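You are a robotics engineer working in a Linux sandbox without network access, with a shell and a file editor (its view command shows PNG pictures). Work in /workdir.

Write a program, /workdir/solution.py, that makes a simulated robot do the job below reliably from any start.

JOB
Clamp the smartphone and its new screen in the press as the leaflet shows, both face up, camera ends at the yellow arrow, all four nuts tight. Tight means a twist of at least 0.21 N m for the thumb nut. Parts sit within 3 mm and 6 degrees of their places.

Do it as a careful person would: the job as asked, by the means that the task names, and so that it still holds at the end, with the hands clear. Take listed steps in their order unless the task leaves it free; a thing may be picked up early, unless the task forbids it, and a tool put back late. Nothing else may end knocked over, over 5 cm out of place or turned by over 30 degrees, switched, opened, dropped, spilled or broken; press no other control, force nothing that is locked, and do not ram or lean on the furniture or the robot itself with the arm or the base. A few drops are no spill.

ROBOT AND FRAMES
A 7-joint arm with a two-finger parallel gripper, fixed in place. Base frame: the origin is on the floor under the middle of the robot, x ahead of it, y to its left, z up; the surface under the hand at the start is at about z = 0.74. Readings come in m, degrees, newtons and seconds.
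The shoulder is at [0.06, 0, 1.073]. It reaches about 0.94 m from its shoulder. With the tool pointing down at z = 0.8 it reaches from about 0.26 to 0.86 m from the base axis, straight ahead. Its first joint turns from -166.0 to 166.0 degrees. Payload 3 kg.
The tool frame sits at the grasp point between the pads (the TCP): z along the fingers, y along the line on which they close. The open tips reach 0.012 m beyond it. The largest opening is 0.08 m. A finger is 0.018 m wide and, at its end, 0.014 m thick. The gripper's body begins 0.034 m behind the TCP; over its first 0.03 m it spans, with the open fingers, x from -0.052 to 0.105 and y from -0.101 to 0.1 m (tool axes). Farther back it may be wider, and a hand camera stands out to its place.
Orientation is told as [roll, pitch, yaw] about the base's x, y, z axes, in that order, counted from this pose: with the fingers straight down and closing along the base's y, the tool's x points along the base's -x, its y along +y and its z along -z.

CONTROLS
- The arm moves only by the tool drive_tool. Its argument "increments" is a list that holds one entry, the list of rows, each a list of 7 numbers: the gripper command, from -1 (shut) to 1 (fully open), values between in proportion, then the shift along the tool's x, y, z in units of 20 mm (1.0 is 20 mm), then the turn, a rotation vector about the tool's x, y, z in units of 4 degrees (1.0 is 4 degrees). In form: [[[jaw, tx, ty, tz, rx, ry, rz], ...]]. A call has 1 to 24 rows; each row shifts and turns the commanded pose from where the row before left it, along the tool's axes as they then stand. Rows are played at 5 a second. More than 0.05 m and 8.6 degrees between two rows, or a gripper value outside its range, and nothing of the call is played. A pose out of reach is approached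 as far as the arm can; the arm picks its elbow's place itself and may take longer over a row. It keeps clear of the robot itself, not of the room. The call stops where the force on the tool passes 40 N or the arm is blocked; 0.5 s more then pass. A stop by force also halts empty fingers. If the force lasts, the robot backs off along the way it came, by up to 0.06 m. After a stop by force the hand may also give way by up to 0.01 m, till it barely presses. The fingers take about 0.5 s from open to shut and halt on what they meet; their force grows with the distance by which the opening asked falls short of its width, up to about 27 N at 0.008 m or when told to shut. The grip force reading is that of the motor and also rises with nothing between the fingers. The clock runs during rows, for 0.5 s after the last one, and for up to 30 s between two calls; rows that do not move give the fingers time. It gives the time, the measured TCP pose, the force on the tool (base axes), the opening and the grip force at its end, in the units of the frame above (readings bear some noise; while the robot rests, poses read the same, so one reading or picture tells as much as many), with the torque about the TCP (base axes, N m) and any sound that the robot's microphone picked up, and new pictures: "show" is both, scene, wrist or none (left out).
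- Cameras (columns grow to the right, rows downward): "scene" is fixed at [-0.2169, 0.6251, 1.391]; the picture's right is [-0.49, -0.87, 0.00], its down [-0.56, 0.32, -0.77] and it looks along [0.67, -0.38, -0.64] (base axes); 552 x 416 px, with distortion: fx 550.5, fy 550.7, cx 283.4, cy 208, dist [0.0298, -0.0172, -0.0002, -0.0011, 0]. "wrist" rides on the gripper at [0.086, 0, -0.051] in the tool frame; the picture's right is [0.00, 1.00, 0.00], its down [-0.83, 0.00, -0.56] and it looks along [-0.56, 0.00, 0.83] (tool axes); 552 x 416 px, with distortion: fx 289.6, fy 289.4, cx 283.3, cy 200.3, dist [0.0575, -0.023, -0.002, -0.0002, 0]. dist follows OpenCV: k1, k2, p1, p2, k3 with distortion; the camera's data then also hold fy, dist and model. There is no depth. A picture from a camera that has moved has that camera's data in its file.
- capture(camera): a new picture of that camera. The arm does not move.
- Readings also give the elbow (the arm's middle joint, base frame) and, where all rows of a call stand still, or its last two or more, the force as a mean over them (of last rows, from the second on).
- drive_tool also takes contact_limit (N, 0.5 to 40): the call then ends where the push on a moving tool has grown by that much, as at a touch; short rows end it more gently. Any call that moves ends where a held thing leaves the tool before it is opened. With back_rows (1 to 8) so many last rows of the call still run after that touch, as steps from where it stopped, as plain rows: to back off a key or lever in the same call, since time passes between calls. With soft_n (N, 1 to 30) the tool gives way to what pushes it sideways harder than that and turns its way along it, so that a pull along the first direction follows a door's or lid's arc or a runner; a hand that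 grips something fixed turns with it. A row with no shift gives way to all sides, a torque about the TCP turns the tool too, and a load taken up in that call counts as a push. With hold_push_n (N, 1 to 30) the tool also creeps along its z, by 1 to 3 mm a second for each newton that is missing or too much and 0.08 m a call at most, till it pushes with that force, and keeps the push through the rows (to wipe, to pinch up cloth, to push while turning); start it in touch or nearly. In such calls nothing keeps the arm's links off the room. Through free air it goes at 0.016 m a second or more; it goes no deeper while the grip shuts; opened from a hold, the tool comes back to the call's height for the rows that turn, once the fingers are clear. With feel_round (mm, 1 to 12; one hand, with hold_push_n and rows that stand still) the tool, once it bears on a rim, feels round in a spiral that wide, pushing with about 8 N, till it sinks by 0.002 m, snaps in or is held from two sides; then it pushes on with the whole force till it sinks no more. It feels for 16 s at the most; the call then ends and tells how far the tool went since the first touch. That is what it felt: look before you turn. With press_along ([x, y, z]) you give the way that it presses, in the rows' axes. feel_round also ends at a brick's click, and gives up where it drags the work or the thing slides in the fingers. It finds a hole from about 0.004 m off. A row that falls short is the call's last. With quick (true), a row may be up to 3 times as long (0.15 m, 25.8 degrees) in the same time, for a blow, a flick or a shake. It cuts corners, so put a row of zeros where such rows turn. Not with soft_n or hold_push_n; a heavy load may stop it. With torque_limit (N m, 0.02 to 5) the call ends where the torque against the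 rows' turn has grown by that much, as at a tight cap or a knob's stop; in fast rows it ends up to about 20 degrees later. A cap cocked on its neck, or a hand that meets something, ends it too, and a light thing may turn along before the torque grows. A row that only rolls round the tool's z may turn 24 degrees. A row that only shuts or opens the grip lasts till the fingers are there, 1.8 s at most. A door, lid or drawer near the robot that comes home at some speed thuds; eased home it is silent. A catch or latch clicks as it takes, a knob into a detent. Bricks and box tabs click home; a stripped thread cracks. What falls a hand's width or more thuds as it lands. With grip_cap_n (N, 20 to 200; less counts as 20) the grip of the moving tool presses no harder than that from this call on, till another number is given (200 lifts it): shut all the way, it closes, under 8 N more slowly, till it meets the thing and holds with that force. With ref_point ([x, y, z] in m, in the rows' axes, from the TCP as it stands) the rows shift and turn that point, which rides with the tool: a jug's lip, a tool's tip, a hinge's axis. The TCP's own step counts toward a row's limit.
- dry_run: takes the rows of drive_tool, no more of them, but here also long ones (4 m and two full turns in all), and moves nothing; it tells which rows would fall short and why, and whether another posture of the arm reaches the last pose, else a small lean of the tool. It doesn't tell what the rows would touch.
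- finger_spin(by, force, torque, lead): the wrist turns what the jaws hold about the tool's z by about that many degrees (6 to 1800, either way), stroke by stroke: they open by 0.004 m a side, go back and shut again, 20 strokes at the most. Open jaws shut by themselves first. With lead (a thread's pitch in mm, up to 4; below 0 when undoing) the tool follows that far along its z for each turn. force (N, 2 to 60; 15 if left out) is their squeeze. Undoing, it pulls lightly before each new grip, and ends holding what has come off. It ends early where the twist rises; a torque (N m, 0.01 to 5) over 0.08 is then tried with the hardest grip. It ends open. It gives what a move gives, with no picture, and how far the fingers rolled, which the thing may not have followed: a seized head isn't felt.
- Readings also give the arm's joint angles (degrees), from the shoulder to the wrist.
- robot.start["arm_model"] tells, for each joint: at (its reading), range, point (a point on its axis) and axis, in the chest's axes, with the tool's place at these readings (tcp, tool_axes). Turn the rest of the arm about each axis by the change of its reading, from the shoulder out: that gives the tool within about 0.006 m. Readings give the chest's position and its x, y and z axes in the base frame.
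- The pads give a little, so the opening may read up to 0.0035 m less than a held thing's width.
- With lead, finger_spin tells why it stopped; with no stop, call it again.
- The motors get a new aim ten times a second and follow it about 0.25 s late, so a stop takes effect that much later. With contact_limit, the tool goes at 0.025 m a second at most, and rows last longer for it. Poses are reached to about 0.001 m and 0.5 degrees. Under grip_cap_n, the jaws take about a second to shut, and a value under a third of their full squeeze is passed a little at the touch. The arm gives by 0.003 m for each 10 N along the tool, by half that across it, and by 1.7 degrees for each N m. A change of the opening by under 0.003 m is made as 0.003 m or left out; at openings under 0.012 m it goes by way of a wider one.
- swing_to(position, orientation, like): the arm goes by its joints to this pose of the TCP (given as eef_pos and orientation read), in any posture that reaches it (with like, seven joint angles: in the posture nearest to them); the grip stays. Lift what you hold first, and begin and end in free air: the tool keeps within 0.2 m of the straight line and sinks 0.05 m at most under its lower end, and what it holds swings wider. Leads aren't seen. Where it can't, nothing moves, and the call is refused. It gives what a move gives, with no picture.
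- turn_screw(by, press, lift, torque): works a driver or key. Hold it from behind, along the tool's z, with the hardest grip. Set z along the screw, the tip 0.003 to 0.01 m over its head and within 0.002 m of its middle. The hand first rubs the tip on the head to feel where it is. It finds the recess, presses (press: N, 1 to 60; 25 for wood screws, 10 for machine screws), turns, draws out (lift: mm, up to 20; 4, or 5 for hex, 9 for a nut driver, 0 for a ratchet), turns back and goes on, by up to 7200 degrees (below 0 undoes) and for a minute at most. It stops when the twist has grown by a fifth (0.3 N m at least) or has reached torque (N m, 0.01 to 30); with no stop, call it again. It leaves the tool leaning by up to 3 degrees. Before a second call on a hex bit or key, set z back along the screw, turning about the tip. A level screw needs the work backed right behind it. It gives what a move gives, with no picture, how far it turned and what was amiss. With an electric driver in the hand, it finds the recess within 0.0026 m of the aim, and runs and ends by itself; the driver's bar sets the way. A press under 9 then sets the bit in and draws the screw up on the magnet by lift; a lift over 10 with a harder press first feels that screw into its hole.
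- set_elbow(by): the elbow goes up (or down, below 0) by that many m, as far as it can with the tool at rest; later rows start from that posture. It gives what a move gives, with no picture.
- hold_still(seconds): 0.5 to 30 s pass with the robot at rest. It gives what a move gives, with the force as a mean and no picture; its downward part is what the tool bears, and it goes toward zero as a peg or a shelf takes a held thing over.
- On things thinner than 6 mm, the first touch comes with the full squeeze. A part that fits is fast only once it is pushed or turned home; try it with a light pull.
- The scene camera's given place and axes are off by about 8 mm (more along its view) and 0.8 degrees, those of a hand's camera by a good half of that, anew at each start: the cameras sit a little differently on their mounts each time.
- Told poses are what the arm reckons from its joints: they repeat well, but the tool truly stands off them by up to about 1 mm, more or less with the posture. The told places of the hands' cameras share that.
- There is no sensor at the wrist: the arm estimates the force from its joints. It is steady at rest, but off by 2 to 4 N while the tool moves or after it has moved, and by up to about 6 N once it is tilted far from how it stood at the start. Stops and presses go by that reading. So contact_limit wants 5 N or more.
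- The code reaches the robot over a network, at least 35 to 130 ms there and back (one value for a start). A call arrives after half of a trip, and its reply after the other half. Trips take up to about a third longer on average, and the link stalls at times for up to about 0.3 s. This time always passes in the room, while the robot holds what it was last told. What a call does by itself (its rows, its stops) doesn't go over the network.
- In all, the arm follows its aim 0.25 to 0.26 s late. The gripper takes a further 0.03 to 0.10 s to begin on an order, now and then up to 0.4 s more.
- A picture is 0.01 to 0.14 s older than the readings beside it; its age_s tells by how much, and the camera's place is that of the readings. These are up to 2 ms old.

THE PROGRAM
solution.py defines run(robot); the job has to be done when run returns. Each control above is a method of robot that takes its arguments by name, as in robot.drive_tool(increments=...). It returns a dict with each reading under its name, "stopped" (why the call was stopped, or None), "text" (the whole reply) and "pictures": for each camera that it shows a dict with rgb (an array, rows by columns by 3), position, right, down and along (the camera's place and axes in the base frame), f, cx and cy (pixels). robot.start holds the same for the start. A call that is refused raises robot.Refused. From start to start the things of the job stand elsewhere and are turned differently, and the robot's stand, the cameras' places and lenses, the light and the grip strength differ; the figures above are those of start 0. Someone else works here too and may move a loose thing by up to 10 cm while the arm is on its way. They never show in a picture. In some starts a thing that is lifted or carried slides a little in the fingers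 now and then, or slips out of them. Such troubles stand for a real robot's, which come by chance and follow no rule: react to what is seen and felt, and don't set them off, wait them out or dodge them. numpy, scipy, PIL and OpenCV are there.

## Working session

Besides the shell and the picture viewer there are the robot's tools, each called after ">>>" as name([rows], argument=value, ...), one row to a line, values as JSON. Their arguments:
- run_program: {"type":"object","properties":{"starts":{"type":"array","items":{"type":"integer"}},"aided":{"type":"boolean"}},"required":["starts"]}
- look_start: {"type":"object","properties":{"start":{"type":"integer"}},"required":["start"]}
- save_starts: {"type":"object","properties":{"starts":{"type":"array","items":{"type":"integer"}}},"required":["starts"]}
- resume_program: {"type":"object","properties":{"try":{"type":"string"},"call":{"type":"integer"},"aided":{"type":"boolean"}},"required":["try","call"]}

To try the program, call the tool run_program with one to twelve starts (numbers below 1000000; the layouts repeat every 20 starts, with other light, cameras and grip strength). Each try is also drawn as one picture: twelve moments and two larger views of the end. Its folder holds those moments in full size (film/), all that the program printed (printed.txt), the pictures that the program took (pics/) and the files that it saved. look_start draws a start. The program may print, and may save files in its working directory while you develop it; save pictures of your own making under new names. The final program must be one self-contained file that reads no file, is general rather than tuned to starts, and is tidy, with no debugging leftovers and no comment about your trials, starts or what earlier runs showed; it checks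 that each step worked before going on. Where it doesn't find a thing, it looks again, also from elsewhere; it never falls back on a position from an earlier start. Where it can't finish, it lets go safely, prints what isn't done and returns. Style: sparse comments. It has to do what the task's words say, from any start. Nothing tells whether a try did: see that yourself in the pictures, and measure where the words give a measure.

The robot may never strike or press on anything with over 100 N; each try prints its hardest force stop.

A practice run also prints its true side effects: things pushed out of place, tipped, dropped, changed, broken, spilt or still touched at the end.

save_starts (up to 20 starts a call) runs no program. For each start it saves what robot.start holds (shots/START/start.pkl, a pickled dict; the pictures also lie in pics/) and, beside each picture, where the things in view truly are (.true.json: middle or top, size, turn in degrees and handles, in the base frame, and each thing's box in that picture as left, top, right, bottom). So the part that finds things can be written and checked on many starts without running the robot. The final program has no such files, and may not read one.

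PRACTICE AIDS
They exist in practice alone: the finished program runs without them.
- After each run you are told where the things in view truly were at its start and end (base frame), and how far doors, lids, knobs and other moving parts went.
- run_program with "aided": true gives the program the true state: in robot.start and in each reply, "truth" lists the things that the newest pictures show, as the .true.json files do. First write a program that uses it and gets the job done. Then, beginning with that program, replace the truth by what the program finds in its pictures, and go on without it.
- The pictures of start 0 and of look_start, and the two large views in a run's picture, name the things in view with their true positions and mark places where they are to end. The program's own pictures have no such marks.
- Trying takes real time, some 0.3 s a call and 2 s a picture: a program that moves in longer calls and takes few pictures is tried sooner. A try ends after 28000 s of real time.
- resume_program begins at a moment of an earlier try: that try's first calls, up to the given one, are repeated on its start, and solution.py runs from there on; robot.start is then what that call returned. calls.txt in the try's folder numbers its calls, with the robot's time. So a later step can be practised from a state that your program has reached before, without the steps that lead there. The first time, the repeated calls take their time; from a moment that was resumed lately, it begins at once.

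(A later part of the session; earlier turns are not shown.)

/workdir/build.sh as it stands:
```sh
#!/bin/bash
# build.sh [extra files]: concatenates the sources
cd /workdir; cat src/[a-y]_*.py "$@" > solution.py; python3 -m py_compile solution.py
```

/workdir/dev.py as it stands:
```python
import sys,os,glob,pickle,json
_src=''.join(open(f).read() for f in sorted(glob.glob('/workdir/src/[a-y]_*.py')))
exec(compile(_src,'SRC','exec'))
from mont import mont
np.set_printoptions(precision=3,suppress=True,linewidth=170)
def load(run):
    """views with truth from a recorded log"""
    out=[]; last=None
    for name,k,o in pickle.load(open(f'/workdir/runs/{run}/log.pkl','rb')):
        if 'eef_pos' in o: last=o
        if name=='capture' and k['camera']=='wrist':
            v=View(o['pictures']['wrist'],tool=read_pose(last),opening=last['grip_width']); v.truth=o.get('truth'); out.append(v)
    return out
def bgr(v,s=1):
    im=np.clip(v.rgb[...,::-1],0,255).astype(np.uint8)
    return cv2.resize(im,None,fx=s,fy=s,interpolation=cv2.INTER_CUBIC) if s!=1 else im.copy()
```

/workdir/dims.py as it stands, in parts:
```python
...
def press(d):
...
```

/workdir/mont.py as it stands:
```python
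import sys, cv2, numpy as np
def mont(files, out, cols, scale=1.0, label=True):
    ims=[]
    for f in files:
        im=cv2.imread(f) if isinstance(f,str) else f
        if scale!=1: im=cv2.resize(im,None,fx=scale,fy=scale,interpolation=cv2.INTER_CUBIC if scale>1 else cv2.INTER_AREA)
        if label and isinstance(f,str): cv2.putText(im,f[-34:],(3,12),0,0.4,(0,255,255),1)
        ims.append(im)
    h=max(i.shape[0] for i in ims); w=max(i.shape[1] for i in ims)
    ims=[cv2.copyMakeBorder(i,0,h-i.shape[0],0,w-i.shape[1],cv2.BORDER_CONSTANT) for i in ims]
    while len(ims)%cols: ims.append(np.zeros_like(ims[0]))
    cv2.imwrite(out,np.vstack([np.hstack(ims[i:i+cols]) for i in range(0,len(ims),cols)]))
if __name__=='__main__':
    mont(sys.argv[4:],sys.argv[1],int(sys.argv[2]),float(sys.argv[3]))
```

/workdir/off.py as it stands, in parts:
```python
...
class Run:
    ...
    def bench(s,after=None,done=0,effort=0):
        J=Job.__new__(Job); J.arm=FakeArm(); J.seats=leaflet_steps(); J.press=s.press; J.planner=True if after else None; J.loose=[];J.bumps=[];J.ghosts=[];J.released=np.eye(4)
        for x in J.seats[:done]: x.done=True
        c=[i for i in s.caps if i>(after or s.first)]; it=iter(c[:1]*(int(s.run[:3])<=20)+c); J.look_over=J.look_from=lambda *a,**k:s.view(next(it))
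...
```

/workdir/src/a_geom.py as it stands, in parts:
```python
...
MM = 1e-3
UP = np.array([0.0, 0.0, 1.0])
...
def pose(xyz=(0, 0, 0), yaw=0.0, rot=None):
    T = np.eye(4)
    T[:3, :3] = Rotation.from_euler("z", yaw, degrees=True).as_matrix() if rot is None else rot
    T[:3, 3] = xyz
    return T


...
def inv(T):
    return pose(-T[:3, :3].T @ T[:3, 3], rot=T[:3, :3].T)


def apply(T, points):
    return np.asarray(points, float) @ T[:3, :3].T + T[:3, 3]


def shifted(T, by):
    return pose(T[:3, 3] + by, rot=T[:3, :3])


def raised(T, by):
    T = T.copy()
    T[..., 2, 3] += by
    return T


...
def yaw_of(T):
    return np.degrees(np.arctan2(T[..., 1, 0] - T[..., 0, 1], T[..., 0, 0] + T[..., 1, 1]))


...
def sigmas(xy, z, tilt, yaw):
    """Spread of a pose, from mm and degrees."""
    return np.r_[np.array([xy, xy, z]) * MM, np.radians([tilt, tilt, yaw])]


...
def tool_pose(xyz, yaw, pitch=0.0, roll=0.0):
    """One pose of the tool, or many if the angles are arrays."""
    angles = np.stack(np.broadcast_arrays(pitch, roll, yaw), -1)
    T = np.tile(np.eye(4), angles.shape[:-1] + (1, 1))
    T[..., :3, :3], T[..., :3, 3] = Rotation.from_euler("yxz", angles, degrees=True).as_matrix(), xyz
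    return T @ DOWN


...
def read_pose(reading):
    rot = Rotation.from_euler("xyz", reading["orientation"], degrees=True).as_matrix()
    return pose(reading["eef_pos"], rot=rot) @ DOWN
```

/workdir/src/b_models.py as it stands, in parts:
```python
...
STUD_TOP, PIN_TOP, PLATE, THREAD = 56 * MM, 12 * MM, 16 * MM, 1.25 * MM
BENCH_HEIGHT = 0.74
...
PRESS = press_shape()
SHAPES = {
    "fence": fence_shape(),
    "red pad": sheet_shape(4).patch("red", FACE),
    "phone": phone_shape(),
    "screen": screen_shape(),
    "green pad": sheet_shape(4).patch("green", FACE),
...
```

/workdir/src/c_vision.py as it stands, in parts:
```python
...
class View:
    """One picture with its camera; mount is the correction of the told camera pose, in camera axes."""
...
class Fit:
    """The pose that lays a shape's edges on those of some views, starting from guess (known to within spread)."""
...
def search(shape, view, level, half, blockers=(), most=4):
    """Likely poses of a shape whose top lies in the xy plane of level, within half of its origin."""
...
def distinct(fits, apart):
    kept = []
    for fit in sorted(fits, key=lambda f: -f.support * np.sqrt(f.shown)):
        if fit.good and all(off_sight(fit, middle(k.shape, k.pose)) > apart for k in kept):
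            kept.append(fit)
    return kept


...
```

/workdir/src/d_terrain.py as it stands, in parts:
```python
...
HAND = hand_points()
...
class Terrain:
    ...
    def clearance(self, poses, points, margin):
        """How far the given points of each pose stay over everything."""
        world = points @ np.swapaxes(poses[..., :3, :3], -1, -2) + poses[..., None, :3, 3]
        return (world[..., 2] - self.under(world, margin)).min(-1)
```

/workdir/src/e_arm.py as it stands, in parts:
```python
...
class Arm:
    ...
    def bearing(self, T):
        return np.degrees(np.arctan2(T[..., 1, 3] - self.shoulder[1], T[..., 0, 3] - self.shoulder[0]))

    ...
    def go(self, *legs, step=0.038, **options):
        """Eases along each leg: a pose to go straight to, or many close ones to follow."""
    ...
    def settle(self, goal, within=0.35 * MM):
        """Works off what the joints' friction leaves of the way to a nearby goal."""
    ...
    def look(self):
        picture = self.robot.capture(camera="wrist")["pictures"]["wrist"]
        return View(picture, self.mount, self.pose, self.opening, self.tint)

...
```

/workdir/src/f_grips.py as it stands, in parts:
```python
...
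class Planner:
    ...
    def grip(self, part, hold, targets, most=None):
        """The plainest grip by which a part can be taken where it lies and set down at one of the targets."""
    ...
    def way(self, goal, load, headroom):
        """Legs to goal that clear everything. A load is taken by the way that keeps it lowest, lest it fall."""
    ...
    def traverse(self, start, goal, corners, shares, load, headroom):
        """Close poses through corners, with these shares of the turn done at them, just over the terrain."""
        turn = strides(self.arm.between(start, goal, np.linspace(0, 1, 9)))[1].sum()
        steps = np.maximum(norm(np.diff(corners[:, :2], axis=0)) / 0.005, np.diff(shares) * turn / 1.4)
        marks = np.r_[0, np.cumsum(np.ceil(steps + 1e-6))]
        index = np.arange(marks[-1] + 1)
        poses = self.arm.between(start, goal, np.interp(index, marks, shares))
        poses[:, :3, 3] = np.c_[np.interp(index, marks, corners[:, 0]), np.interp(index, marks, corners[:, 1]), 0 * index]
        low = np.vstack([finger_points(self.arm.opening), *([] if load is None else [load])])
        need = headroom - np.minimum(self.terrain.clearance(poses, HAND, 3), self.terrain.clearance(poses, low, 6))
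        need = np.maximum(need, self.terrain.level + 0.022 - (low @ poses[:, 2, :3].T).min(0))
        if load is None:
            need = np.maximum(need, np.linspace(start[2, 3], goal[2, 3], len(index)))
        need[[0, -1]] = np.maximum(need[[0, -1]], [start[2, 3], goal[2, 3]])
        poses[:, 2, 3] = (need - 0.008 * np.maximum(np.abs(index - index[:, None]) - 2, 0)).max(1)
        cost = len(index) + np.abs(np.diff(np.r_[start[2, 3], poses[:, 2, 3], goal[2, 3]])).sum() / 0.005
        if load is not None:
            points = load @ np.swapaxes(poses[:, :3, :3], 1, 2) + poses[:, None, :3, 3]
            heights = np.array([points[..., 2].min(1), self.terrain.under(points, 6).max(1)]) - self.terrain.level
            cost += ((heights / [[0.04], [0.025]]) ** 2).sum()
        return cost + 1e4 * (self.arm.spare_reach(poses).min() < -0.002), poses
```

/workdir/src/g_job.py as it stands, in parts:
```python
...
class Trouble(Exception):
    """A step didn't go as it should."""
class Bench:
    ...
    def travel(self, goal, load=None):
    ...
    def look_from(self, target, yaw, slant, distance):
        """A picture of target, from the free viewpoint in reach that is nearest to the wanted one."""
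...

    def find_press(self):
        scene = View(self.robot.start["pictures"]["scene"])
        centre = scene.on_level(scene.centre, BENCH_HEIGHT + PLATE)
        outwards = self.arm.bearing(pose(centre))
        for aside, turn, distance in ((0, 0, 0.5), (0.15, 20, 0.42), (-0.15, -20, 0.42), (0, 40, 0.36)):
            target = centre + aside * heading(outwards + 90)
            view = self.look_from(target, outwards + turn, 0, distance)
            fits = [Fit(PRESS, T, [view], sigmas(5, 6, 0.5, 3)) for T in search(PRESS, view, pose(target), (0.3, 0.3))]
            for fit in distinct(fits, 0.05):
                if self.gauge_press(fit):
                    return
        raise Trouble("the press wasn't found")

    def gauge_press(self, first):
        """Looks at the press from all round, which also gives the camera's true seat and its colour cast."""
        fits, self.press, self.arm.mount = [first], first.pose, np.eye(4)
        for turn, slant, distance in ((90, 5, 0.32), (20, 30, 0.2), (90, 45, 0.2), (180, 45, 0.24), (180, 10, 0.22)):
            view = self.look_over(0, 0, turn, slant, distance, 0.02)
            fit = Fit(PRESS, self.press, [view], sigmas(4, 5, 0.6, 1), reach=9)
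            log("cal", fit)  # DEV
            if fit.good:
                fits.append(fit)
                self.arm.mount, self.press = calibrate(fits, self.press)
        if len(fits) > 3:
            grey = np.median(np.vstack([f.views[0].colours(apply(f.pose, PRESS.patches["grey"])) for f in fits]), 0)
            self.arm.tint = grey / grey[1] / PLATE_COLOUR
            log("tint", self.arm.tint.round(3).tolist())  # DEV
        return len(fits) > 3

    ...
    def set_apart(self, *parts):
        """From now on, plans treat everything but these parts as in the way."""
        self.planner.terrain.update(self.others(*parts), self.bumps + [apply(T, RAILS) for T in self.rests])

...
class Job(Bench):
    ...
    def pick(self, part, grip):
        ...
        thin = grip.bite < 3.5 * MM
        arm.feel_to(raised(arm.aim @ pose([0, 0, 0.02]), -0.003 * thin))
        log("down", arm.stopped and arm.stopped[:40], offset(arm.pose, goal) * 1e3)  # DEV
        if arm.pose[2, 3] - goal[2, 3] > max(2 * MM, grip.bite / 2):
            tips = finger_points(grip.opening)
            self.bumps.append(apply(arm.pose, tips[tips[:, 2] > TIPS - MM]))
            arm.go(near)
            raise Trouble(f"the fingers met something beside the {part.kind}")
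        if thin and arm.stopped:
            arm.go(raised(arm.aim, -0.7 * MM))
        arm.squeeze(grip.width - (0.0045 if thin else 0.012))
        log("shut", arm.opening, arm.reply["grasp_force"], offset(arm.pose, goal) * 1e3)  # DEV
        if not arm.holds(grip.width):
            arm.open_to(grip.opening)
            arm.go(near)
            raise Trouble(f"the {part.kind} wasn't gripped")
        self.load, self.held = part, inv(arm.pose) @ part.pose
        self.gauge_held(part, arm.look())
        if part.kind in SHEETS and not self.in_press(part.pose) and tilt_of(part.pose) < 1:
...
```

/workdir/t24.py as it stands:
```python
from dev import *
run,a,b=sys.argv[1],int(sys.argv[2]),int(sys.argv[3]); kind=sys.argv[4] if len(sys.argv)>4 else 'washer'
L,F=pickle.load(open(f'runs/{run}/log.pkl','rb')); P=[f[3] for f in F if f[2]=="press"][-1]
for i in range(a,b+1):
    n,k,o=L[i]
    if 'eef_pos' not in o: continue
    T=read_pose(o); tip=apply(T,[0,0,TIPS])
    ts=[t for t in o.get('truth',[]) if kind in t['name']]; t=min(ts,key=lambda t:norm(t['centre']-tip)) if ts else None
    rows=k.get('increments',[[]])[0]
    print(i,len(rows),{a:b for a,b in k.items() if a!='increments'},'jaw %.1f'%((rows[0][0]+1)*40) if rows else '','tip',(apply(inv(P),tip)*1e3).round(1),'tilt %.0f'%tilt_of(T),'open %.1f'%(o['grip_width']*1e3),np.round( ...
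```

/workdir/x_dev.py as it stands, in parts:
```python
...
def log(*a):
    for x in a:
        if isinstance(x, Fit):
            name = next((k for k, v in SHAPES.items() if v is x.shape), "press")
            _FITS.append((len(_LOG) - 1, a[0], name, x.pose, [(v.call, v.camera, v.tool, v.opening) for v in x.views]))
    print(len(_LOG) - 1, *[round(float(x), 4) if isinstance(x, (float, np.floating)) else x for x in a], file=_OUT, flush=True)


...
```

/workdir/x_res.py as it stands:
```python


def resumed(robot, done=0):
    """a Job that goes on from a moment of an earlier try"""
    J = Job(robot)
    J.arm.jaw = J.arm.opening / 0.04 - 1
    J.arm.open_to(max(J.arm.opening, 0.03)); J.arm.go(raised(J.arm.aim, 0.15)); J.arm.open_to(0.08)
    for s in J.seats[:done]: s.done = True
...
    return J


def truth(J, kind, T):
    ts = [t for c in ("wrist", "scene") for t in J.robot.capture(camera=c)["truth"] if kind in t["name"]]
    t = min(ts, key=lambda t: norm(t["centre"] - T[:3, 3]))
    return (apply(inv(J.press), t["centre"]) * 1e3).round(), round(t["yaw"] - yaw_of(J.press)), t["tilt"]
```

```bash
cd /workdir && cat > t33.py <<'E'
from dev import *
import time
for s in sorted(map(int,os.listdir('shots')),key=lambda s:(s%20,s)):
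    st=pickle.load(open(f'shots/{s}/start.pkl','rb'))
    tool=read_pose(st); out=[]
    t=time.time()
    for cam in ('wrist','scene'):
        v=View(st['pictures'][cam],tool=tool if cam=='wrist' else None)
        fits=[Fit(PRESS,T,[v],sigmas(5,6,0.5,3)) for T in search(PRESS,v,pose([0.3,0.2,0.756]),(0.6,0.7))]
        fits=distinct(fits,0.05)
        out.append(' '.join(f"{f.pose[0,3]*100:.0f},{f.pose[1,3]*100:.0f},{yaw_of(f.pose):.0f} {f.support:.2f}/{f.shown:.1f}" for f in fits) or '-')
    print(s,(tool[:3,3]*100).round().astype(int),'|',' | '.join(out))
print(time.time()-t)
E
python3 t33.py
```

```text
0 [ 31  46 109] | 52,35,-45 0.91/1.0 | 51,36,-45 0.81/1.0
500 [ 46  12 101] | 51,35,-45 0.87/0.5 | 52,36,-45 0.79/1.0
520 [ 20  37 106] | 52,36,-45 0.79/1.0 | 51,35,-45 0.84/1.0
540 [ 44   3 111] | - | 51,36,-45 0.79/1.0
560 [ 41  10 103] | - | 51,36,-46 0.76/1.0
1 [ 42   7 103] | - | 49,47,-45 0.76/1.0
501 [ 48   6 104] | - | 47,44,-46 0.75/1.0
521 [ 43  29 110] | 48,46,-45 0.92/1.0 | 49,48,-45 0.77/1.0
541 [ 44  18 103] | - | 49,45,-45 0.82/1.0
561 [ 16  45 105] | 47,46,-45 0.81/1.0 | -
2 [  5  52 102] | 45,43,-45 0.74/0.9 | 45,41,-45 0.85/1.0
502 [ 49  26 107] | 45,43,-45 0.90/0.5 | 46,42,-45 0.84/1.0
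522 [ 40  10 106] | - | 45,44,-44 0.75/1.0
542 [ 20  52 102] | 45,43,-45 0.80/1.0 | 43,41,-44 0.86/1.0
562 [ 30  47 111] | 45,43,-45 0.82/1.0 | 43,43,-46 0.83/1.0
3 [ 26  41 104] | 38,42,-46 0.90/1.0 | -
503 [ 14  45 107] | 38,43,-45 0.64/1.0 | 37,42,-45 0.84/1.0
523 [ 13  42 102] | 38,43,-45 0.77/1.0 | 39,43,-46 0.81/1.0
543 [ 33  34 111] | 38,43,-45 0.90/1.0 | 38,41,-45 0.80/1.0
563 [ 40  26 102] | 38,43,-45 0.88/0.6 | 37,43,-45 0.77/1.0
4 [ 46  14 101] | - | 51,56,-46 0.81/1.0
504 [ 31  42 108] | 51,57,-45 0.74/1.0 | 52,58,-45 0.79/1.0
524 [  4  55 109] | 52,57,-45 0.78/1.0 | 52,55,-45 0.81/1.0
544 [  5  45 102] | 51,56,-46 0.68/0.9 | 53,56,-45 0.76/1.0
564 [ 47  28 105] | - | 52,57,-45 0.74/1.0
5 [ 41   6 110] | - | 42,42,-45 0.75/1.0
505 [ 29  48 110] | 43,43,-45 0.85/1.0 | 45,43,-45 0.75/1.0
525 [ 23  47 108] | 45,43,-45 0.88/1.0 | 44,44,-44 0.82/1.0
545 [ 51  10 102] | - | 45,44,-45 0.76/0.9
565 [ 41   8 104] | - | 43,40,-46 0.82/1.0
6 [ 12  40 105] | - | 53,47,-45 0.69/1.0
506 [ 41  27 109] | 55,46,-45 0.79/1.0 | 56,47,-45 0.76/1.0
526 [ 16  38 111] | - | 55,44,-46 0.75/1.0
546 [ 47   8 103] | - | 56,46,-45 0.69/0.9
566 [ 41  21 101] | 55,46,-45 0.80/0.6 | 54,48,-45 0.74/1.0
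7 [ 48  26 109] | 45,42,-45 0.84/0.6 | 44,42,-45 0.79/1.0
507 [ 40  11 108] | 44,43,-45 0.89/0.4 | 45,42,-45 0.82/1.0
527 [ 47  10 102] | - | 45,42,-45 0.75/1.0
547 [ 18  39 110] | 44,42,-45 0.78/1.0 | 45,45,-45 0.83/1.0
567 [ 44  21 102] | 44,43,-45 0.91/0.5 | 46,41,-45 0.79/1.0
8 [ 30  44 110] | 47,39,-45 0.85/1.0 | 47,40,-44 0.82/1.0
508 [ 49   8 105] | - | -
528 [ 47  16 103] | 49,39,-45 0.82/0.5 | 48,40,-45 0.78/1.0
548 [ 13  35 102] | 48,39,-45 0.79/1.0 | 50,40,-45 0.87/1.0
568 [ 47  26 103] | 48,39,-45 0.94/0.9 | -
9 [ 49 -10 103] | 72,-11,-90 0.85/1.0 | -
509 [ 27 -29 105] | - | 72,-13,-90 0.79/1.0
529 [ 37 -29 110] | 71,-13,-90 0.63/0.9 | -
549 [ 42   9 109] | 71,-12,-90 0.83/0.9 | 71,-11,-91 0.80/1.0
569 [ 41 -14 110] | 71,-11,-90 0.83/1.0 | 72,-11,-90 0.77/1.0
10 [ 40   9 103] | - | 51,43,-45 0.79/1.0
510 [  4  42 104] | - | 51,42,-45 0.84/1.0
530 [ 10  41 108] | - | 50,43,-45 0.68/1.0
550 [ 37  28 102] | 52,43,-45 0.82/1.0 | 52,43,-45 0.82/1.0
570 [ 45  -2 109] | - | 55,44,-45 0.76/1.0
11 [ 38  15 108] | 48,39,-45 0.76/0.9 | 46,39,-45 0.76/1.0
511 [ 11  37 106] | 48,39,-46 0.73/1.0 | 50,41,-44 0.78/1.0
531 [ 24  38 106] | 48,39,-45 0.88/1.0 | 48,39,-45 0.63/1.0
551 [ 35  33 111] | 48,39,-45 0.86/1.0 | 49,40,-45 0.76/1.0
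571 [ 12  42 111] | 48,40,-45 0.80/1.0 | 46,38,-45 0.84/1.0
12 [ 10  47 104] | 55,40,-45 0.64/1.0 | 55,39,-45 0.81/1.0
512 [ 39  14 107] | 54,39,-45 0.86/1.0 | 57,39,-46 0.80/1.0
532 [ 42  24 111] | 54,39,-44 0.89/1.0 | 58,41,-45 0.77/0.9
552 [  6  37 104] | 55,40,-45 0.77/0.9 | 57,39,-45 0.81/1.0
572 [  7  44 109] | 55,40,-45 0.59/0.9 | 55,39,-45 0.79/1.0
13 [ 27  46 104] | 52,36,-45 0.86/1.0 | 52,35,-44 0.82/1.0
513 [  9  52 102] | 52,36,-45 0.75/0.7 | 53,35,-44 0.91/1.0
533 [ 39  13 105] | 51,36,-44 0.83/0.9 | 53,36,-45 0.79/1.0
553 [ 26  42 106] | 50,35,-45 0.85/1.0 | 51,34,-45 0.84/1.0
573 [ 25  45 106] | 52,35,-45 0.86/1.0 | 51,37,-45 0.86/1.0
14 [ 16  51 109] | 48,47,-44 0.77/1.0 | 47,47,-45 0.76/1.0
514 [ 51  23 102] | - | -
534 [ 24  48 107] | 48,46,-45 0.77/1.0 | 49,47,-45 0.79/1.0
554 [ 40  40 103] | 48,46,-45 0.94/1.0 | -
574 [ 38  25 110] | 48,46,-45 0.88/1.0 | 49,47,-45 0.80/1.0
15 [ 43  25 111] | 56,39,-45 0.91/1.0 | 56,38,-45 0.80/1.0
515 [ 40  27 105] | 55,39,-45 0.92/1.0 | 59,39,-45 0.81/1.0
535 [ 40  34 106] | 54,40,-45 0.86/1.0 | 55,39,-44 0.84/1.0
555 [ 37  42 103] | 55,38,-45 0.87/1.0 | 56,39,-45 0.66/1.0
575 [ 34  34 112] | 55,39,-45 0.80/1.0 | 55,37,-45 0.85/1.0
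16 [ 11  36 109] | 55,46,-45 0.77/1.0 | 57,47,-44 0.72/1.0
516 [ 43  25 106] | 55,46,-45 0.92/1.0 | -
536 [ 41  16 107] | 55,46,-45 0.83/0.6 | 56,49,-45 0.78/1.0
556 [ -1  49 109] | 55,45,-45 0.71/0.9 | -
576 [ 19  46 103] | 55,46,-45 0.82/0.9 | 54,47,-46 0.86/1.0
17 [ 54   2 103] | - | 55,40,-45 0.83/1.0
517 [  4  51 106] | 55,39,-45 0.83/1.0 | 56,38,-45 0.89/1.0
537 [ 20  36 101] | 56,39,-45 0.79/1.0 | 53,40,-45 0.86/1.0
557 [ 17  51 106] | 55,38,-45 0.79/0.9 | 56,40,-46 0.82/1.0
577 [ 10  41 110] | - | 55,40,-45 0.83/1.0
18 [ 39  28 108] | 61,46,-45 0.69/1.0 | 63,47,-45 0.79/1.0
518 [ 38  17 104] | 62,46,-45 0.81/0.7 | 63,46,-45 0.80/1.0
538 [ 39  11 109] | 62,46,-45 0.79/0.6 | 63,46,-45 0.81/1.0
558 [ 46  29 109] | 62,46,-45 0.92/1.0 | 63,49,-45 0.78/1.0
578 [ 47  14 104] | 62,46,-45 0.79/0.5 | 64,46,-45 0.81/1.0
19 [ 11  36 112] | 56,54,-45 0.64/0.8 | 58,52,-46 0.77/1.0
519 [ 33  45 110] | 54,53,-45 0.88/1.0 | 55,51,-46 0.71/1.0
539 [  7  49 107] | 55,53,-45 0.58/1.0 | 54,52,-45 0.75/1.0
559 [ 39  29 108] | 55,53,-45 0.88/1.0 | 55,53,-44 0.72/1.0
579 [  6  43 104] | 55,53,-45 0.77/1.0 | 55,52,-45 0.81/1.0
2.713765859603882
```

```bash
cd /workdir && for s in 123 125 126; do echo == $s; grep " spin \| pull " runs/039_start$s/dev.txt | tail -n +9 | cut -c1-120 | sed 's/it turns too hard, or the strokes slip, at about//'; done; cat t21.py; grep -n "^15[89]" runs/034_start97/dev.txt | cut -c1-140; sed -n '/^41[0-9] /,/^43[0-9] /p' runs/039_start123/dev.txt | cut -c1-150 | head
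```

```text
== 123
493 spin 260 233.0  0.34 N m
501 spin 260 260.0 None
506 spin 260 260.0 None
511 spin 260 260.0 None
516 spin 260 260.0 None
524 spin 260 75.0  0.41 N m
529 spin 260 260.0 None
534 spin 260 260.0 None
539 spin 260 260.0 None
637 pull 0.119 [-9.4   8.1  -3.11 15.17] [ 1.1 22.6 11.6 33.6]
641 spin 150 150.0 None
646 spin 150 76.0  0.57 N m
652 spin 150 150.0 None
756 pull 0.129 [ 3.1  23.89  1.74 25.96] [ 7.6 47.1 15.1 46.1]
761 spin 150 42.0  0.59 N m
766 spin 150 45.0  0.65 N m
864 pull 0.106 [28.19 24.4  26.33 26.19] [51.4 43.9 43.9 59.4]
966 pull 0.079 [33.03 25.96 27.1  38.24] [57.6 47.1 53.1 52.1]
== 125
413 spin 260 260.0 None
419 spin 260 260.0 None
424 spin 260 260.0 None
431 spin 260 260.0 None
437 spin 260 260.0 None
442 spin 260 260.0 None
447 spin 260 260.0 None
452 spin 260 260.0 None
458 spin 260 260.0 None
463 spin 260 260.0 None
469 spin 260 219.0  0.24 N m
477 spin 260 140.0  0.45 N m
576 pull -0.083 [13.37 13.37 20.3  13.87] [17.8 24.3 24.3 28.3]
677 pull -0.0845 [16.38 16.09 18.59 16.95] [34.95 28.45 25.45 31.95]
== 126
399 spin 260 260.0 None
404 spin 260 260.0 None
412 spin 260 260.0 None
419 spin 260 260.0 None
428 spin 260 260.0 None
433 spin 260 260.0 None
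438 spin 260 260.0 None
443 spin 260 260.0 None
448 spin 260 260.0 None
453 spin 260 260.0 None
459 spin 260 202.0  0.48 N m
464 spin 260 220.0  0.38 N m
561 pull 0.1355 [24.59 20.09 16.81 17.02] [43.45 37.95 31.95 23.45]
659 pull 0.1515 [14.92 19.64 16.71 25.78] [30.85 35.85 25.35 35.35]
from dev import *
for run in sys.argv[1:]:
    L,F=pickle.load(open(f'/workdir/runs/{run}/log.pkl','rb'))
    seqs=[];cur=[];idle=[]
    for i,(n,k,o) in enumerate(L):
        if n=='drive_tool' and len(k['increments'][0])==2 and abs(abs(k['increments'][0][0][6])-.625)<.01:
            (cur if o['grip_width']<.03 else idle).append((o['torque'][2],o['grip_width'],o['grasp_force']))
        elif cur: seqs.append(np.array(cur)); cur=[]
    idle=np.array(idle)[:,0]; print(run,'idle',idle.mean().round(3),idle.std().round(3),len(idle))
    for s in seqs[-8:]: print(((s[:,0]-idle.mean())*100).round().astype(int),((s[:,1]-.027)*1e4).round().astype(int),s[:,2].mean().round(1))
97:158 look <[348.4 258.2 739.9] yaw 48.3 tilt 0.1 sup 0.97 shown 1.00 paint 1.00>
529:1583 found nut <[665.7  85.4 740.4] yaw -45.0 tilt 0.8 sup 0.96 shown 1.00 paint 1.00>
530:1585 look <[665.3  85.8 741. ] yaw -45.0 tilt 0.8 sup 0.99 shown 1.00 paint 1.00>
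531:1587 look <[666.4  85.5 739.5] yaw -45.0 tilt 0.5 sup 0.96 shown 1.00 paint 1.00>
532:1587 == nut [  1.2  40.    9.1   0.    0.    0.   16.9  38.  -50.   37. ]
533:1590 down None [-0.11  0.17 -0.14  0.45  1.69  3.86]
534:1591 shut 0.0384 0.0 [-0.21 -0.03 -0.14  3.37 -0.9   3.86]
535:1593 TROUBLE the nut wasn't gripped
410 spin 688.9325 689.0 None
412 look <[521.8  91.5 740.2] yaw -44.9 tilt 0.5 sup 0.95 shown 1.00 paint 1.00>
414 look <[521.9  91.4 739.9] yaw -44.9 tilt 0.3 sup 0.94 shown 1.00 paint 1.00>
414 == nut [  4.8  40.   11.1  15.   -3.    0.8  14.5  38.  -50.   37. ]
417 down None [-0.02 -0.05 -0.27 -2.54  4.38 -1.77]
418 shut 0.0265 41.5 [-0.12  0.15  0.03  0.18 -3.79 -1.26]
419 held <[522.3  91.2 740.3] yaw -44.9 tilt 0.4 sup 0.86 shown 0.79 paint 1.00> 0.0265 [-0.3   0.29  0.16 -3.34 -6.43  0.88]
421 TROUBLE the arm stopped on its way (out of reach)
458 found nut <[525.   90.4 740.5] yaw -44.9 tilt 1.0 sup 0.97 shown 1.00 paint 1.00>
460 look <[524.7  90.5 740.3] yaw -44.9 tilt 0.0 sup 0.97 shown 1.00 paint 1.00>
```

```bash
cd /workdir && python3 t21.py 039_start122 039_start125; python3 - <<'E'
import pickle
L,F=pickle.load(open('runs/039_start123/log.pkl','rb'))
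for i in (420,421): print(L[i][2]['text'][-900:])
E
cat x_state.py x_peek.py rec.sh x_rec.py
```

```text
039_start122 idle 0.107 0.091 40
[25 11  4 34 42 45 47 31 20  8 11 31 45 24] [ 1  1 -3 -6 -6 -6 -3  1  1 -3 -6 -6 -3  1] 41.1
[20 15 20 18 32 30 44 29 35 38 63 47 29 17] [ 1 -3 -3 -3 -3 -3 -3 -3 -3 -3 -3  1  1  1] 41.0
[28 35 16 33 24 30 21  3 23 40 35 35 48 43] [-3 -3 -3 -3  1  1  1 -3 -6 -6 -6 -6 -6 -3] 40.9
[30 34 32 45 42 41 46 35 32  0 37 51 19 38] [-3 -3 -3 -3 -3  1  1  1  1 -3 -3 -3  1  1] 41.0
[44 43 30 31  6 21 37 50 33 36  5  8 41 56] [-3 -3  1  1 -3 -6 -6 -3  1  1  1 -3 -6 -3] 41.0
[ 27  31  20   0  18  39  36  49  63  25  36  22  26 -11] [ 1  1  1 -3 -3 -3 -3 -3 -3  1  1  1  1 -3] 41.0
[51 47 54 38 18  8 -1 28 41 34 44 21  2 29] [-3 -3 -3  1  1  1 -3 -3 -3  1  1  1 -3 -3] 41.0
[53 24 13 14 17 37 44 45 18  7 -2 37 53 33] [ 1  1  1 -3 -6 -6 -3  1  1  1 -3 -6 -3  1] 41.0
039_start125 idle -0.084 0.046 40
[ 0  4 14 15 23 31 21 17 17  8 10 -1  6 18] [ 0  0  0  0  0  0  0  0  0  3  3  0 -3 -3] 25.9
[15  9 -1 26 27 25 17  8 -5 17 21 16  8  0] [ 3  3 -3 -3  0  3  3  3 -3 -3  0  3  3  3] 25.9
[24 34 23 35 30 29 18 29 19 13  1 -2 14 13] [-3 -3 -3 -3 -3 -3 -3  0  0  3  3 -3 -3 -3] 25.9
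[ 16  10 -12  18  24  20  17   7   2  11  32  13  26   6] [ 3  3 -3 -3 -3  0  3  3  0 -3 -3  3  3  3] 25.9
[-4 11  7 30 37 12 13  5 16 31 32 11 14  8] [-3 -3 -3 -3  0  3  3  0 -3 -3  0  3  3  0] 25.9
[14 14 -5 26 25 19 20 13  2 30 20 28 10  3] [ 3  0 -3 -3  0  3  3  0 -3 -3  0  3  3  3] 26.0
[ 5 27 24 22 21 26 17 16  7  2 24 24 26 13] [-3 -3 -3 -3 -3  0  3  3  0 -3 -3  0  3  3] 25.9
[21  6  3 18 31 22 10 18  3 17 32 20 20 10] [ 3  3  0 -3 -3  0  3  3  0 -3 -3  0  3  3] 26.0
time: 888.5
eef_pos: [0.5211, 0.0943, 1.3075]
orientation: [0.2, -15.1, -60.0]
wrist_force: [0.3, 0.3, -1.9]
torque: [-0.05, -0.18, 0.02]
grip_width: 0.0265
grasp_force: 41.0
joint angles: [54.9, -19.6, -29.1, 102.8, -24.5, 93.1, 85.5]
elbow: [0.071, -0.054, 1.3949]
joints allow a turn about the tool's z of: [30.0, -320.0]
chest position: [-0.0, -0.0, 1.0729]
chest axes: [[1.0, 0.0, 0.0], [0.0, 1.0, 0.0], [0.0, 0.0, 1.0]]
time: 890.9
eef_pos: [0.5228, 0.0943, 1.4975]
orientation: [0.0, -14.9, -60.0]
wrist_force: [0.7, -0.2, -0.9]
torque: [-0.19, -0.23, 0.15]
grip_width: 0.0265
grasp_force: 40.8
joint angles: [39.7, 16.7, -35.7, 29.8, -5.1, 130.2, 62.1]
elbow: [0.21, 0.0619, 1.356]
out of reach, approached as far as the arm can: row 9 (row 9: the arm is stretched; short by 0.021 m and 0.0 degrees)
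joints allow a turn about the tool's z of: [60.0, -270.0]
chest position: [0.0001, 0.0001, 1.0729]
chest axes: [[1.0, 0.0, -0.0001], [0.0, 1.0, 0.0], [0.0001, 0.0, 1.0]]


_STATE = np.array([[0.706312435410082, 0.7079002356159226, 0.0, 0.5180886767184864], [-0.7079002356159226, 0.706312435410082, -0.0, 0.4254486809561172], [-0.0, 0.0, 1.0, 0.7556960390171301], [0.0, 0.0, 0.0, 1.0]]), np.array([[0.9999336839578815, -0.009263375361278673, 0.006842336102284984, -0.0017510821776405962], [0.00927854949605684, 0.9999545567579979, -0.002189278001569899, 0.005055527599984511], [-0.0068217450604503805, 0.002252619771511858, 0.9999741944162842, 0.015579046938330343], [0.0, 0.0, 0.0, 1.0]]), np.array([1, 1, 1])
_RESTS = [[[-0.6490760915005515, -0.7606826392177063, -0.007883516674390969, 0.4230835660300557], [0.760720739321607, -0.6490667561103031, -0.004037682310101453, 0.6279857015611005], [-0.002045533758617813, -0.008617917685558479, 0.9999607728738205, 0.7505771865487927], [0.0, 0.0, 0.0, 1.0]], [[0.6658575656079868, 0.7460664047150559, 0.004315330596447259, 0.3584618094551355], [-0.7460785077443042, 0.6658519059023649, 0.0028459951194999677, 0.5739486352476202], [-0.0007500697556012608, -0.005114602793823168, 0.9999866390275539, 0.750363055917793], [0.0, 0.0, 0.0, 1.0]], [[0.6488348957500362, 0.7609126484020352, 0.005021907888541126, 0.2876777007841634], [-0.760929173600454, 0.6488184174271168, 0.004631843164767462, 0.5122549120271385], [0.00026612172077807034, -0.006826617696467611, 0.9999766629627195, 0.7511341215363435], [0.0, 0.0, 0.0, 1.0]], [[0.695934850020068, 0.7180930553929844, -0.004128961602225162, 0.737580029494558], [-0.7181001908320588, 0.6959396374543315, -0.0003700633649442361, 0.2690428014115036], [0.00260776810809362, 0.0032225481068765215, 0.9999914073276789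, 0.7504339935961554], [0.0, 0.0, 0.0, 1.0]], [[0.6957744558054689, 0.7181970910565687, 0.009531266782870267, 0.6738424494512264], [-0.7182569814870674, 0.6956694055514503, 0.012287665554518254, 0.20698174121603438], [0.002194354960139379, -0.015395342723526882, 0.9998790768031575, 0.7508867223639635], [0.0, 0.0, 0.0, 1.0]]]
_DONE, _COUNT = 11, 2


def dev_main(robot):
    J = resumed(robot, 17)
    J.survey()
    arm = J.arm
    def yaws():
        arm.go(raised(arm.aim, 0.1))
        J.look_over(0, 0, 90, 0, 0.25)
        ts = sorted([t for t in robot.capture(camera="wrist")["truth"] if "nut" in t["name"]], key=lambda t: t["centre"][0])
        log("yaws", [t["yaw"] for t in ts])
    nuts = [s for s in J.seats if s.kind == "nut"]
    yaws()
    for step, quick, n in ((8, False, 12), (23.5, False, 8), (23.5, False, 8), (25, True, 8)):
        for seat in nuts:
            J.reach_nut(seat)
            arm.open_to(0)
            ok = arm.play([arm.aim @ pose(yaw=step * (k + 1)) for k in range(n)], **(dict(quick=True) if quick else {}))
            log("stroke", step, ok, arm.stopped, arm.opening)
            arm.open_to(0.04)
        yaws()
#!/bin/bash
# rec.sh RUN call done count
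cd /workdir; python3 mkres.py $1 $2; echo "_DONE, _COUNT = $3, $4" >> x_state.py; ./build.sh x_dev.py x_state.py x_res.py ${5:-x_rec.py}


def dev_main(robot):
    J = resumed(robot, _DONE)
    seat = J.seats[_DONE]; J.released = globals().get("_REL", np.eye(4))
    J.recover(seat.kind)
    try:
        for seat in J.seats[_DONE:_DONE + _COUNT]: log("installed", J.install(seat))
    except Trouble as t: print("gave up", t)
```

View /workdir/runs/039_start122/film.png

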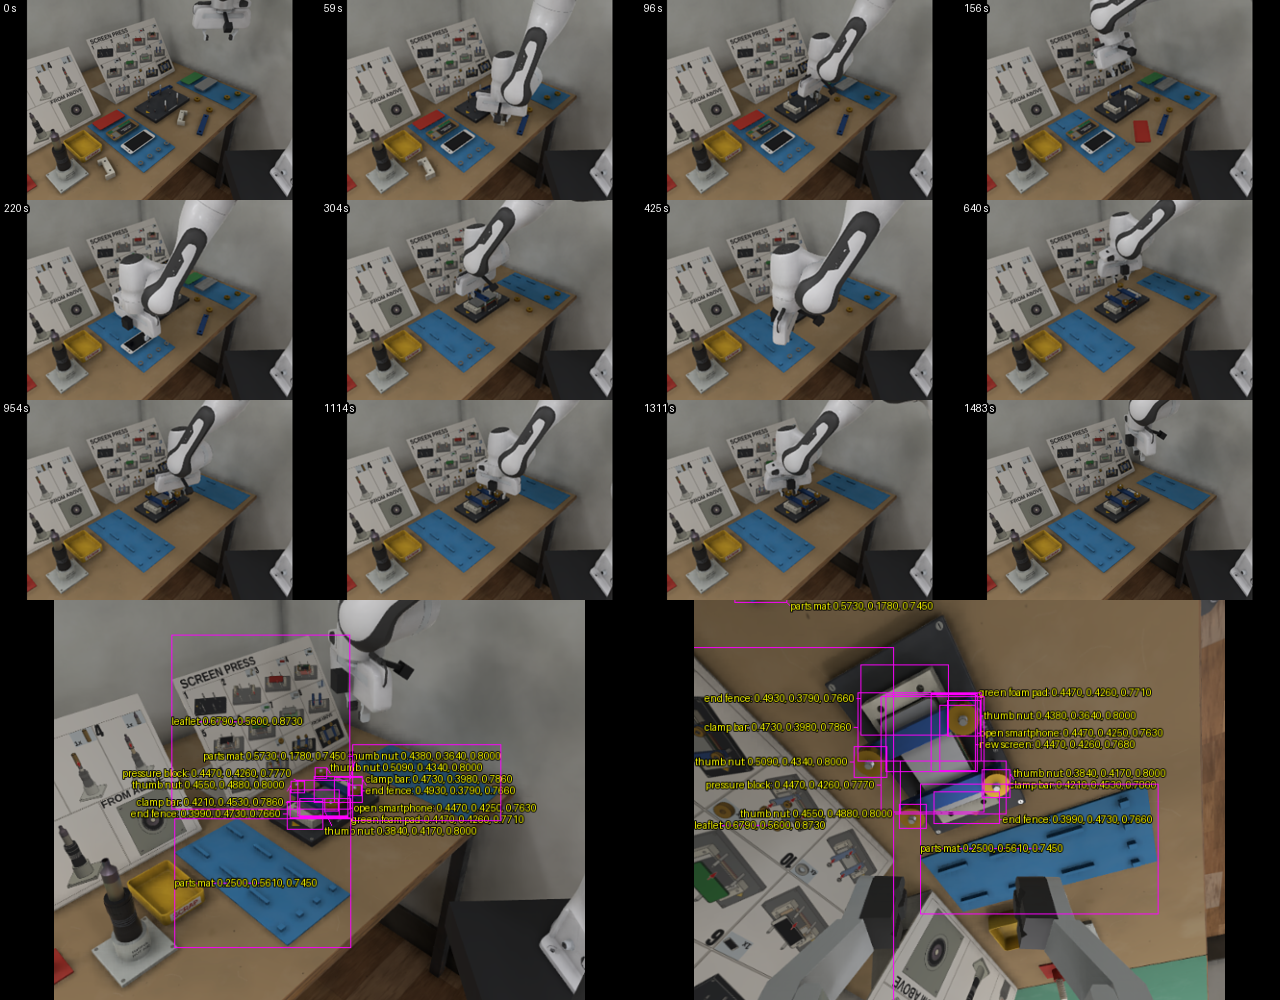

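```bash
cd /workdir && cat ed.py x_res.py && rm -rf src_bak2 && cp -r src src_bak2 && python3 - <<'E'
import re
p='src/g_job.py'; s=open(p).read()
a=s.index('    def find_press(self):'); b=s.index('    def gauge_press(')
s=s[:a]+'''    def sight_press(self, view):
        level = pose([*self.arm.shoulder[:2], BENCH_HEIGHT + PLATE])
        return distinct([Fit(PRESS, T, [view], sigmas(5, 6, 0.5, 3)) for T in search(PRESS, view, level, (0.9, 0.9))], 0.05)

    def find_press(self):
        """Until the press is in sight a wall may be anywhere, so the hand only draws back to look around."""
        arm = self.arm
        perch = shifted(arm.pose, (arm.shoulder - arm.pose[:3, 3]) * [0.2, 0.2, 0] + 0.12 * UP)
        for turn in (None, 0, 60, -60):
            if turn is not None:
                with suppress(Trouble):
                    self.travel(perch)
                    self.travel(tool_pose(perch[:3, 3], arm.bearing(perch) + turn, 10))
            scene = View(self.robot.capture(camera="scene")["pictures"]["scene"])
            for rough in self.sight_press(arm.look()) + self.sight_press(scene):
                view = self.look_from(rough.pose[:3, 3], arm.bearing(rough.pose), 0, 0.5)
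                if any(self.gauge_press(fit) for fit in self.sight_press(view)):
                    return
        raise Trouble("the press wasn't found")

'''+s[b:]
s=s.replace('''        if thin and arm.stopped:
            arm.go(raised(arm.aim, -0.7 * MM))
''','''        if arm.stopped and grip.bite < 2.5 * MM:
            arm.go(raised(arm.aim, -0.7 * MM))
        elif arm.stopped:
            arm.settle(raised(arm.pose, 0.6 * MM), 0.15 * MM)
''')
open(p,'w').write(s)
p='src/f_grips.py'; s=open(p).read()
s=s.replace('''        need = headroom - np.minimum(self.terrain.clearance(poses, HAND, 3), self.terrain.clearance(poses, low, 6))
''','''        hand, ends = self.terrain.clearance(poses, HAND, 3), [0, 1, -2, -1]
        hand[ends] = self.terrain.clearance(poses[ends], HAND, 0)
        need = headroom - np.minimum(hand, self.terrain.clearance(poses, low, 6))
''')
open(p,'w').write(s)
E
python3 t24.py 039_start123 414 420 nut
```

```text
def sub(f,a,b):
    f='/workdir/src/'+f; s=open(f).read(); assert s.count(a)==1,(f,a,s.count(a)); open(f,'w').write(s.replace(a,b))
def cut(f,a,b,new):
    """replaces from a up to (not including) b"""
    f='/workdir/src/'+f; s=open(f).read(); assert s.count(a)==1,(a,s.count(a)); i=s.index(a); j=s.index(b,i) if b else len(s); open(f,'w').write(s[:i]+new+s[j:])


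def resumed(robot, done=0):
    """a Job that goes on from a moment of an earlier try"""
    J = Job(robot)
    J.arm.jaw = J.arm.opening / 0.04 - 1
    J.arm.open_to(max(J.arm.opening, 0.03)); J.arm.go(raised(J.arm.aim, 0.15)); J.arm.open_to(0.08)
    for s in J.seats[:done]: s.done = True
    J.press, J.arm.mount, J.arm.tint = _STATE; J.rests += [levelled(np.array(T)) for T in globals().get("_RESTS", [])]
    return J


def truth(J, kind, T):
    ts = [t for c in ("wrist", "scene") for t in J.robot.capture(camera=c)["truth"] if kind in t["name"]]
    t = min(ts, key=lambda t: norm(t["centre"] - T[:3, 3]))
    return (apply(inv(J.press), t["centre"]) * 1e3).round(), round(t["yaw"] - yaw_of(J.press)), t["tilt"]
415 1 {} jaw 40.0 tip [ 333.1 -133.1    5.4] tilt 15 open 39.4 [-0.  1. -0.]  None
416 1 {} jaw 40.0 tip [ 333.7 -132.1    5.7] tilt 15 open 39.4 [-0.  1. -1.]  None
417 4 {'contact_limit': 7} jaw 40.0 tip [ 338.9 -133.7  -13.5] tilt 15 open 39.4 [1. 0. 1.]  None
418 4 {'soft_n': 12} jaw 16.0 tip [ 338.8 -133.5  -13.2] tilt 15 open 26.5 [1. 1. 1.]  None
420 24 {} jaw 16.0 tip [ 339.6 -133.2  539.4] tilt 15 open 26.5 [ 0.  0. -2.]  None
```

```bash
cd /workdir && cat off.py; cat t29.py | head -30
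```

```text
# offline bench from a run's own pictures
from dev import *
import dev, time
dev.log=lambda *a:None
class FakeArm(Arm):
    def __init__(s): s.shoulder=np.array([.06,0,1.073]); s.aim=tool_pose([.5,.3,1],45); s.opening=.08; s.reply={'joint angles':[0]*7}
class Run:
    def __init__(s,run):
        s.run=run; s.tint=1.0; s.L,s.F=pickle.load(open(f'/workdir/runs/{run}/log.pkl','rb'))
        s.caps=[i for i,(n,k,o) in enumerate(s.L) if n=='capture']
        s.files=sorted(glob.glob(f'/workdir/runs/{run}/pics/*_wrist.png'),key=lambda f:int(os.path.basename(f).split('_')[0]))[1:]
        f=next(f for f in s.F if f[1]=='found'); s.mount=np.eye(4); s.mount=inv(s.view(f[4][0][0]).told)@f[4][0][1]
        cal=[f for f in s.F if f[1]=='cal']; s.first=cal[-1][0]
        fits=[]
        for f in cal:
            v=s.view(f[4][0][0]); fits.append(Fit(PRESS,cal[-1][3],[v],sigmas(4,5,.6,1),reach=9))
        _,s.press=calibrate([f for f in fits if f.good],cal[-1][3])
        g=np.median(np.vstack([f.views[0].colours(apply(f.pose,PRESS.patches['grey'])) for f in fits]),0); s.tint=g/g[1]/PLATE_COLOUR
    def view(s,i):
        p=dict(s.L[i][2]['pictures']['wrist']); p['rgb']=cv2.imread(s.files[s.caps.index(i)])[...,::-1]
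        last=[o for n,k,o in s.L[:i] if 'eef_pos' in o][-1]
        v=View(p,s.mount,read_pose(last),last['grip_width'],s.tint); v.truth=s.L[i][2].get('truth'); v.call=i; return v
    def bench(s,after=None,done=0,effort=0):
        J=Job.__new__(Job); J.arm=FakeArm(); J.seats=leaflet_steps(); J.press=s.press; J.planner=True if after else None; J.loose=[];J.bumps=[];J.ghosts=[];J.released=np.eye(4)
        for x in J.seats[:done]: x.done=True
        c=[i for i in s.caps if i>(after or s.first)]; it=iter(c[:1]*(int(s.run[:3])<=20)+c); J.look_over=J.look_from=lambda *a,**k:s.view(next(it))
        J.rests=[]; J.views=[]; J.survey(J.seats[done].kind if after else None,effort); return J
def terrain_picture(J,view=None):
    T=J.planner.terrain
    im=cv2.applyColorMap(np.clip(np.sqrt(T.heights/.25)*255,0,255).astype(np.uint8),cv2.COLORMAP_BONE)[::-1][130:720,100:1100]
    ims=[im]
    if view is not None: ims.append(plan_view(view,T.frame,T.HALF*MM,MM)[0][::-1,:,::-1][130:720,100:1100].astype(np.uint8))
    mont(ims,'/workdir/v/a.png',1,0.75)
def plan_all(J):
    for seat in J.seats:
        if seat.done: continue
        t=time.time()
        try: part,g=J.choose(seat)
        except Trouble as e: print('  ',e); seat.done=True; continue
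        at=(apply(inv(J.press),part.pose[:3,3])*1e3).round()
        if not g:
            J.set_apart(part); P=J.planner.shove(part,seat); print('   ',seat.kind,'no grip',at,None if P is None else (apply(inv(J.press),P[-1,:3,3])*1e3).round(),round(time.time()-t,1))
        elif g.cost>2.5 or time.time()-t>2: print('   ',seat.kind,at,f'cost {g.cost:.1f} open {g.opening*1e3:.0f} bite {g.bite*1e3:.1f}',((g.pose@[0,0,TIPS,1])[:3]*1e3).round(),Rotation.from_matrix((g.pose@DOWN)[:3,:3]).as_euler('yxz',True).round(),(apply(inv(J.press),g.target[:3,3])*1e3).round(),round(time.time()-t,1))
        if seat.kind in SHEETS: J.rests.append(part.pose)
        J.loose.remove(part); seat.done=True
if __name__=='__main__':
    for run in sys.argv[1:]:
        R=Run(run); J=R.bench(); print(run,len(J.loose)); terrain_picture(J,R.view([i for i in R.caps if i>R.first][0])); plan_all(J)
from off import *
R=Run('034_start104'); R2=Run('034_start90')
A=[R.view(c) for c in (1056,1058,1085,1087)]; B=[R.view(c) for c in (1162,1183,1187,1202)]; C=[R2.view(731),R2.view(733)]
def each(sh,T,vs):
    f=Fit(sh,T,vs,sigmas(4,3,2,8),(),9); return f,np.mean([Fit(sh,f.pose,[v],sigmas(.4,.4,.3,.5),(),3).support for v in vs])
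for disc in (9,9.5,10,10.5):
  for hub in (7,7.5,8,8.5):
    sh=rolling_nut_shape(disc,hub); o=[]
    for y in (180,0): o.append(each(sh,pose([.616,.3345,.744],y),A)[1])
    for y in (126,-54): o.append(each(sh,pose([.372,.612,.741],y),B)[1])
    o.append(each(overturned_nut_shape(disc,hub),R2.press@pose([.121,.122,-.016]),C)[1])
    print(disc,hub,np.round(o,2))
```

```bash
cd /workdir && sed -i "s/if n=='capture'\]/if n=='capture' and k['camera']=='wrist']/" off.py && cat > t34.py <<'E'
from off import *
R=Run('039_start123'); J=R.bench()
for s in J.seats[:16]: s.done=True
J.loose=[]; J.set_apart()
o=R.L[418][2]; J.arm.reply=o; J.arm.opening=.0265
T0=read_pose(o); nut=pose([.5223,.0912,.7403],-45); held=inv(T0)@nut
load=apply(held,SHAPES['nut'].rim)
for dx in (-1,0,1,2,3):
  J.arm.aim=shifted(T0,J.press[:3,0]*dx*MM)
  print([round(float(J.planner.terrain.clearance(J.arm.aim,HAND,m)),3) for m in (0,1,2,3)],end=' ')
  for yaw in (0,60,120):
    goal=raised(J.press@J.seats[16].pose@pose(yaw=yaw),.034)@inv(held)
    legs=J.planner.way(goal,load,.009); print(dx,yaw,legs[1][:,2,3].max().round(3),end=' | ')
  print()
E
python3 t34.py
```

```text
[0.026, 0.026, 0.026, 0.026] -1 0 0.842 | -1 60 0.842 | -1 120 0.842 | 
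[0.026, 0.026, 0.026, 0.026] 0 0 0.842 | 0 60 0.842 | 0 120 0.842 | 
[0.026, 0.026, 0.026, -0.929] 1 0 0.842 | 1 60 0.842 | 1 120 0.842 | 
[0.026, 0.026, -0.929, -0.929] 2 0 0.842 | 2 60 0.842 | 2 120 0.842 | 
[0.026, -0.929, -0.929, -0.929] 3 0 0.842 | 3 60 0.842 | 3 120 0.842 | 
```

```bash
cd /workdir && cat > x_find.py <<'E'


def dev_main(robot):
    J = Job(robot)
    J.find_press()
    print(J.press[:3, 3], yaw_of(J.press))
E
./build.sh x_dev.py x_find.py
```

```text
(no output)
```

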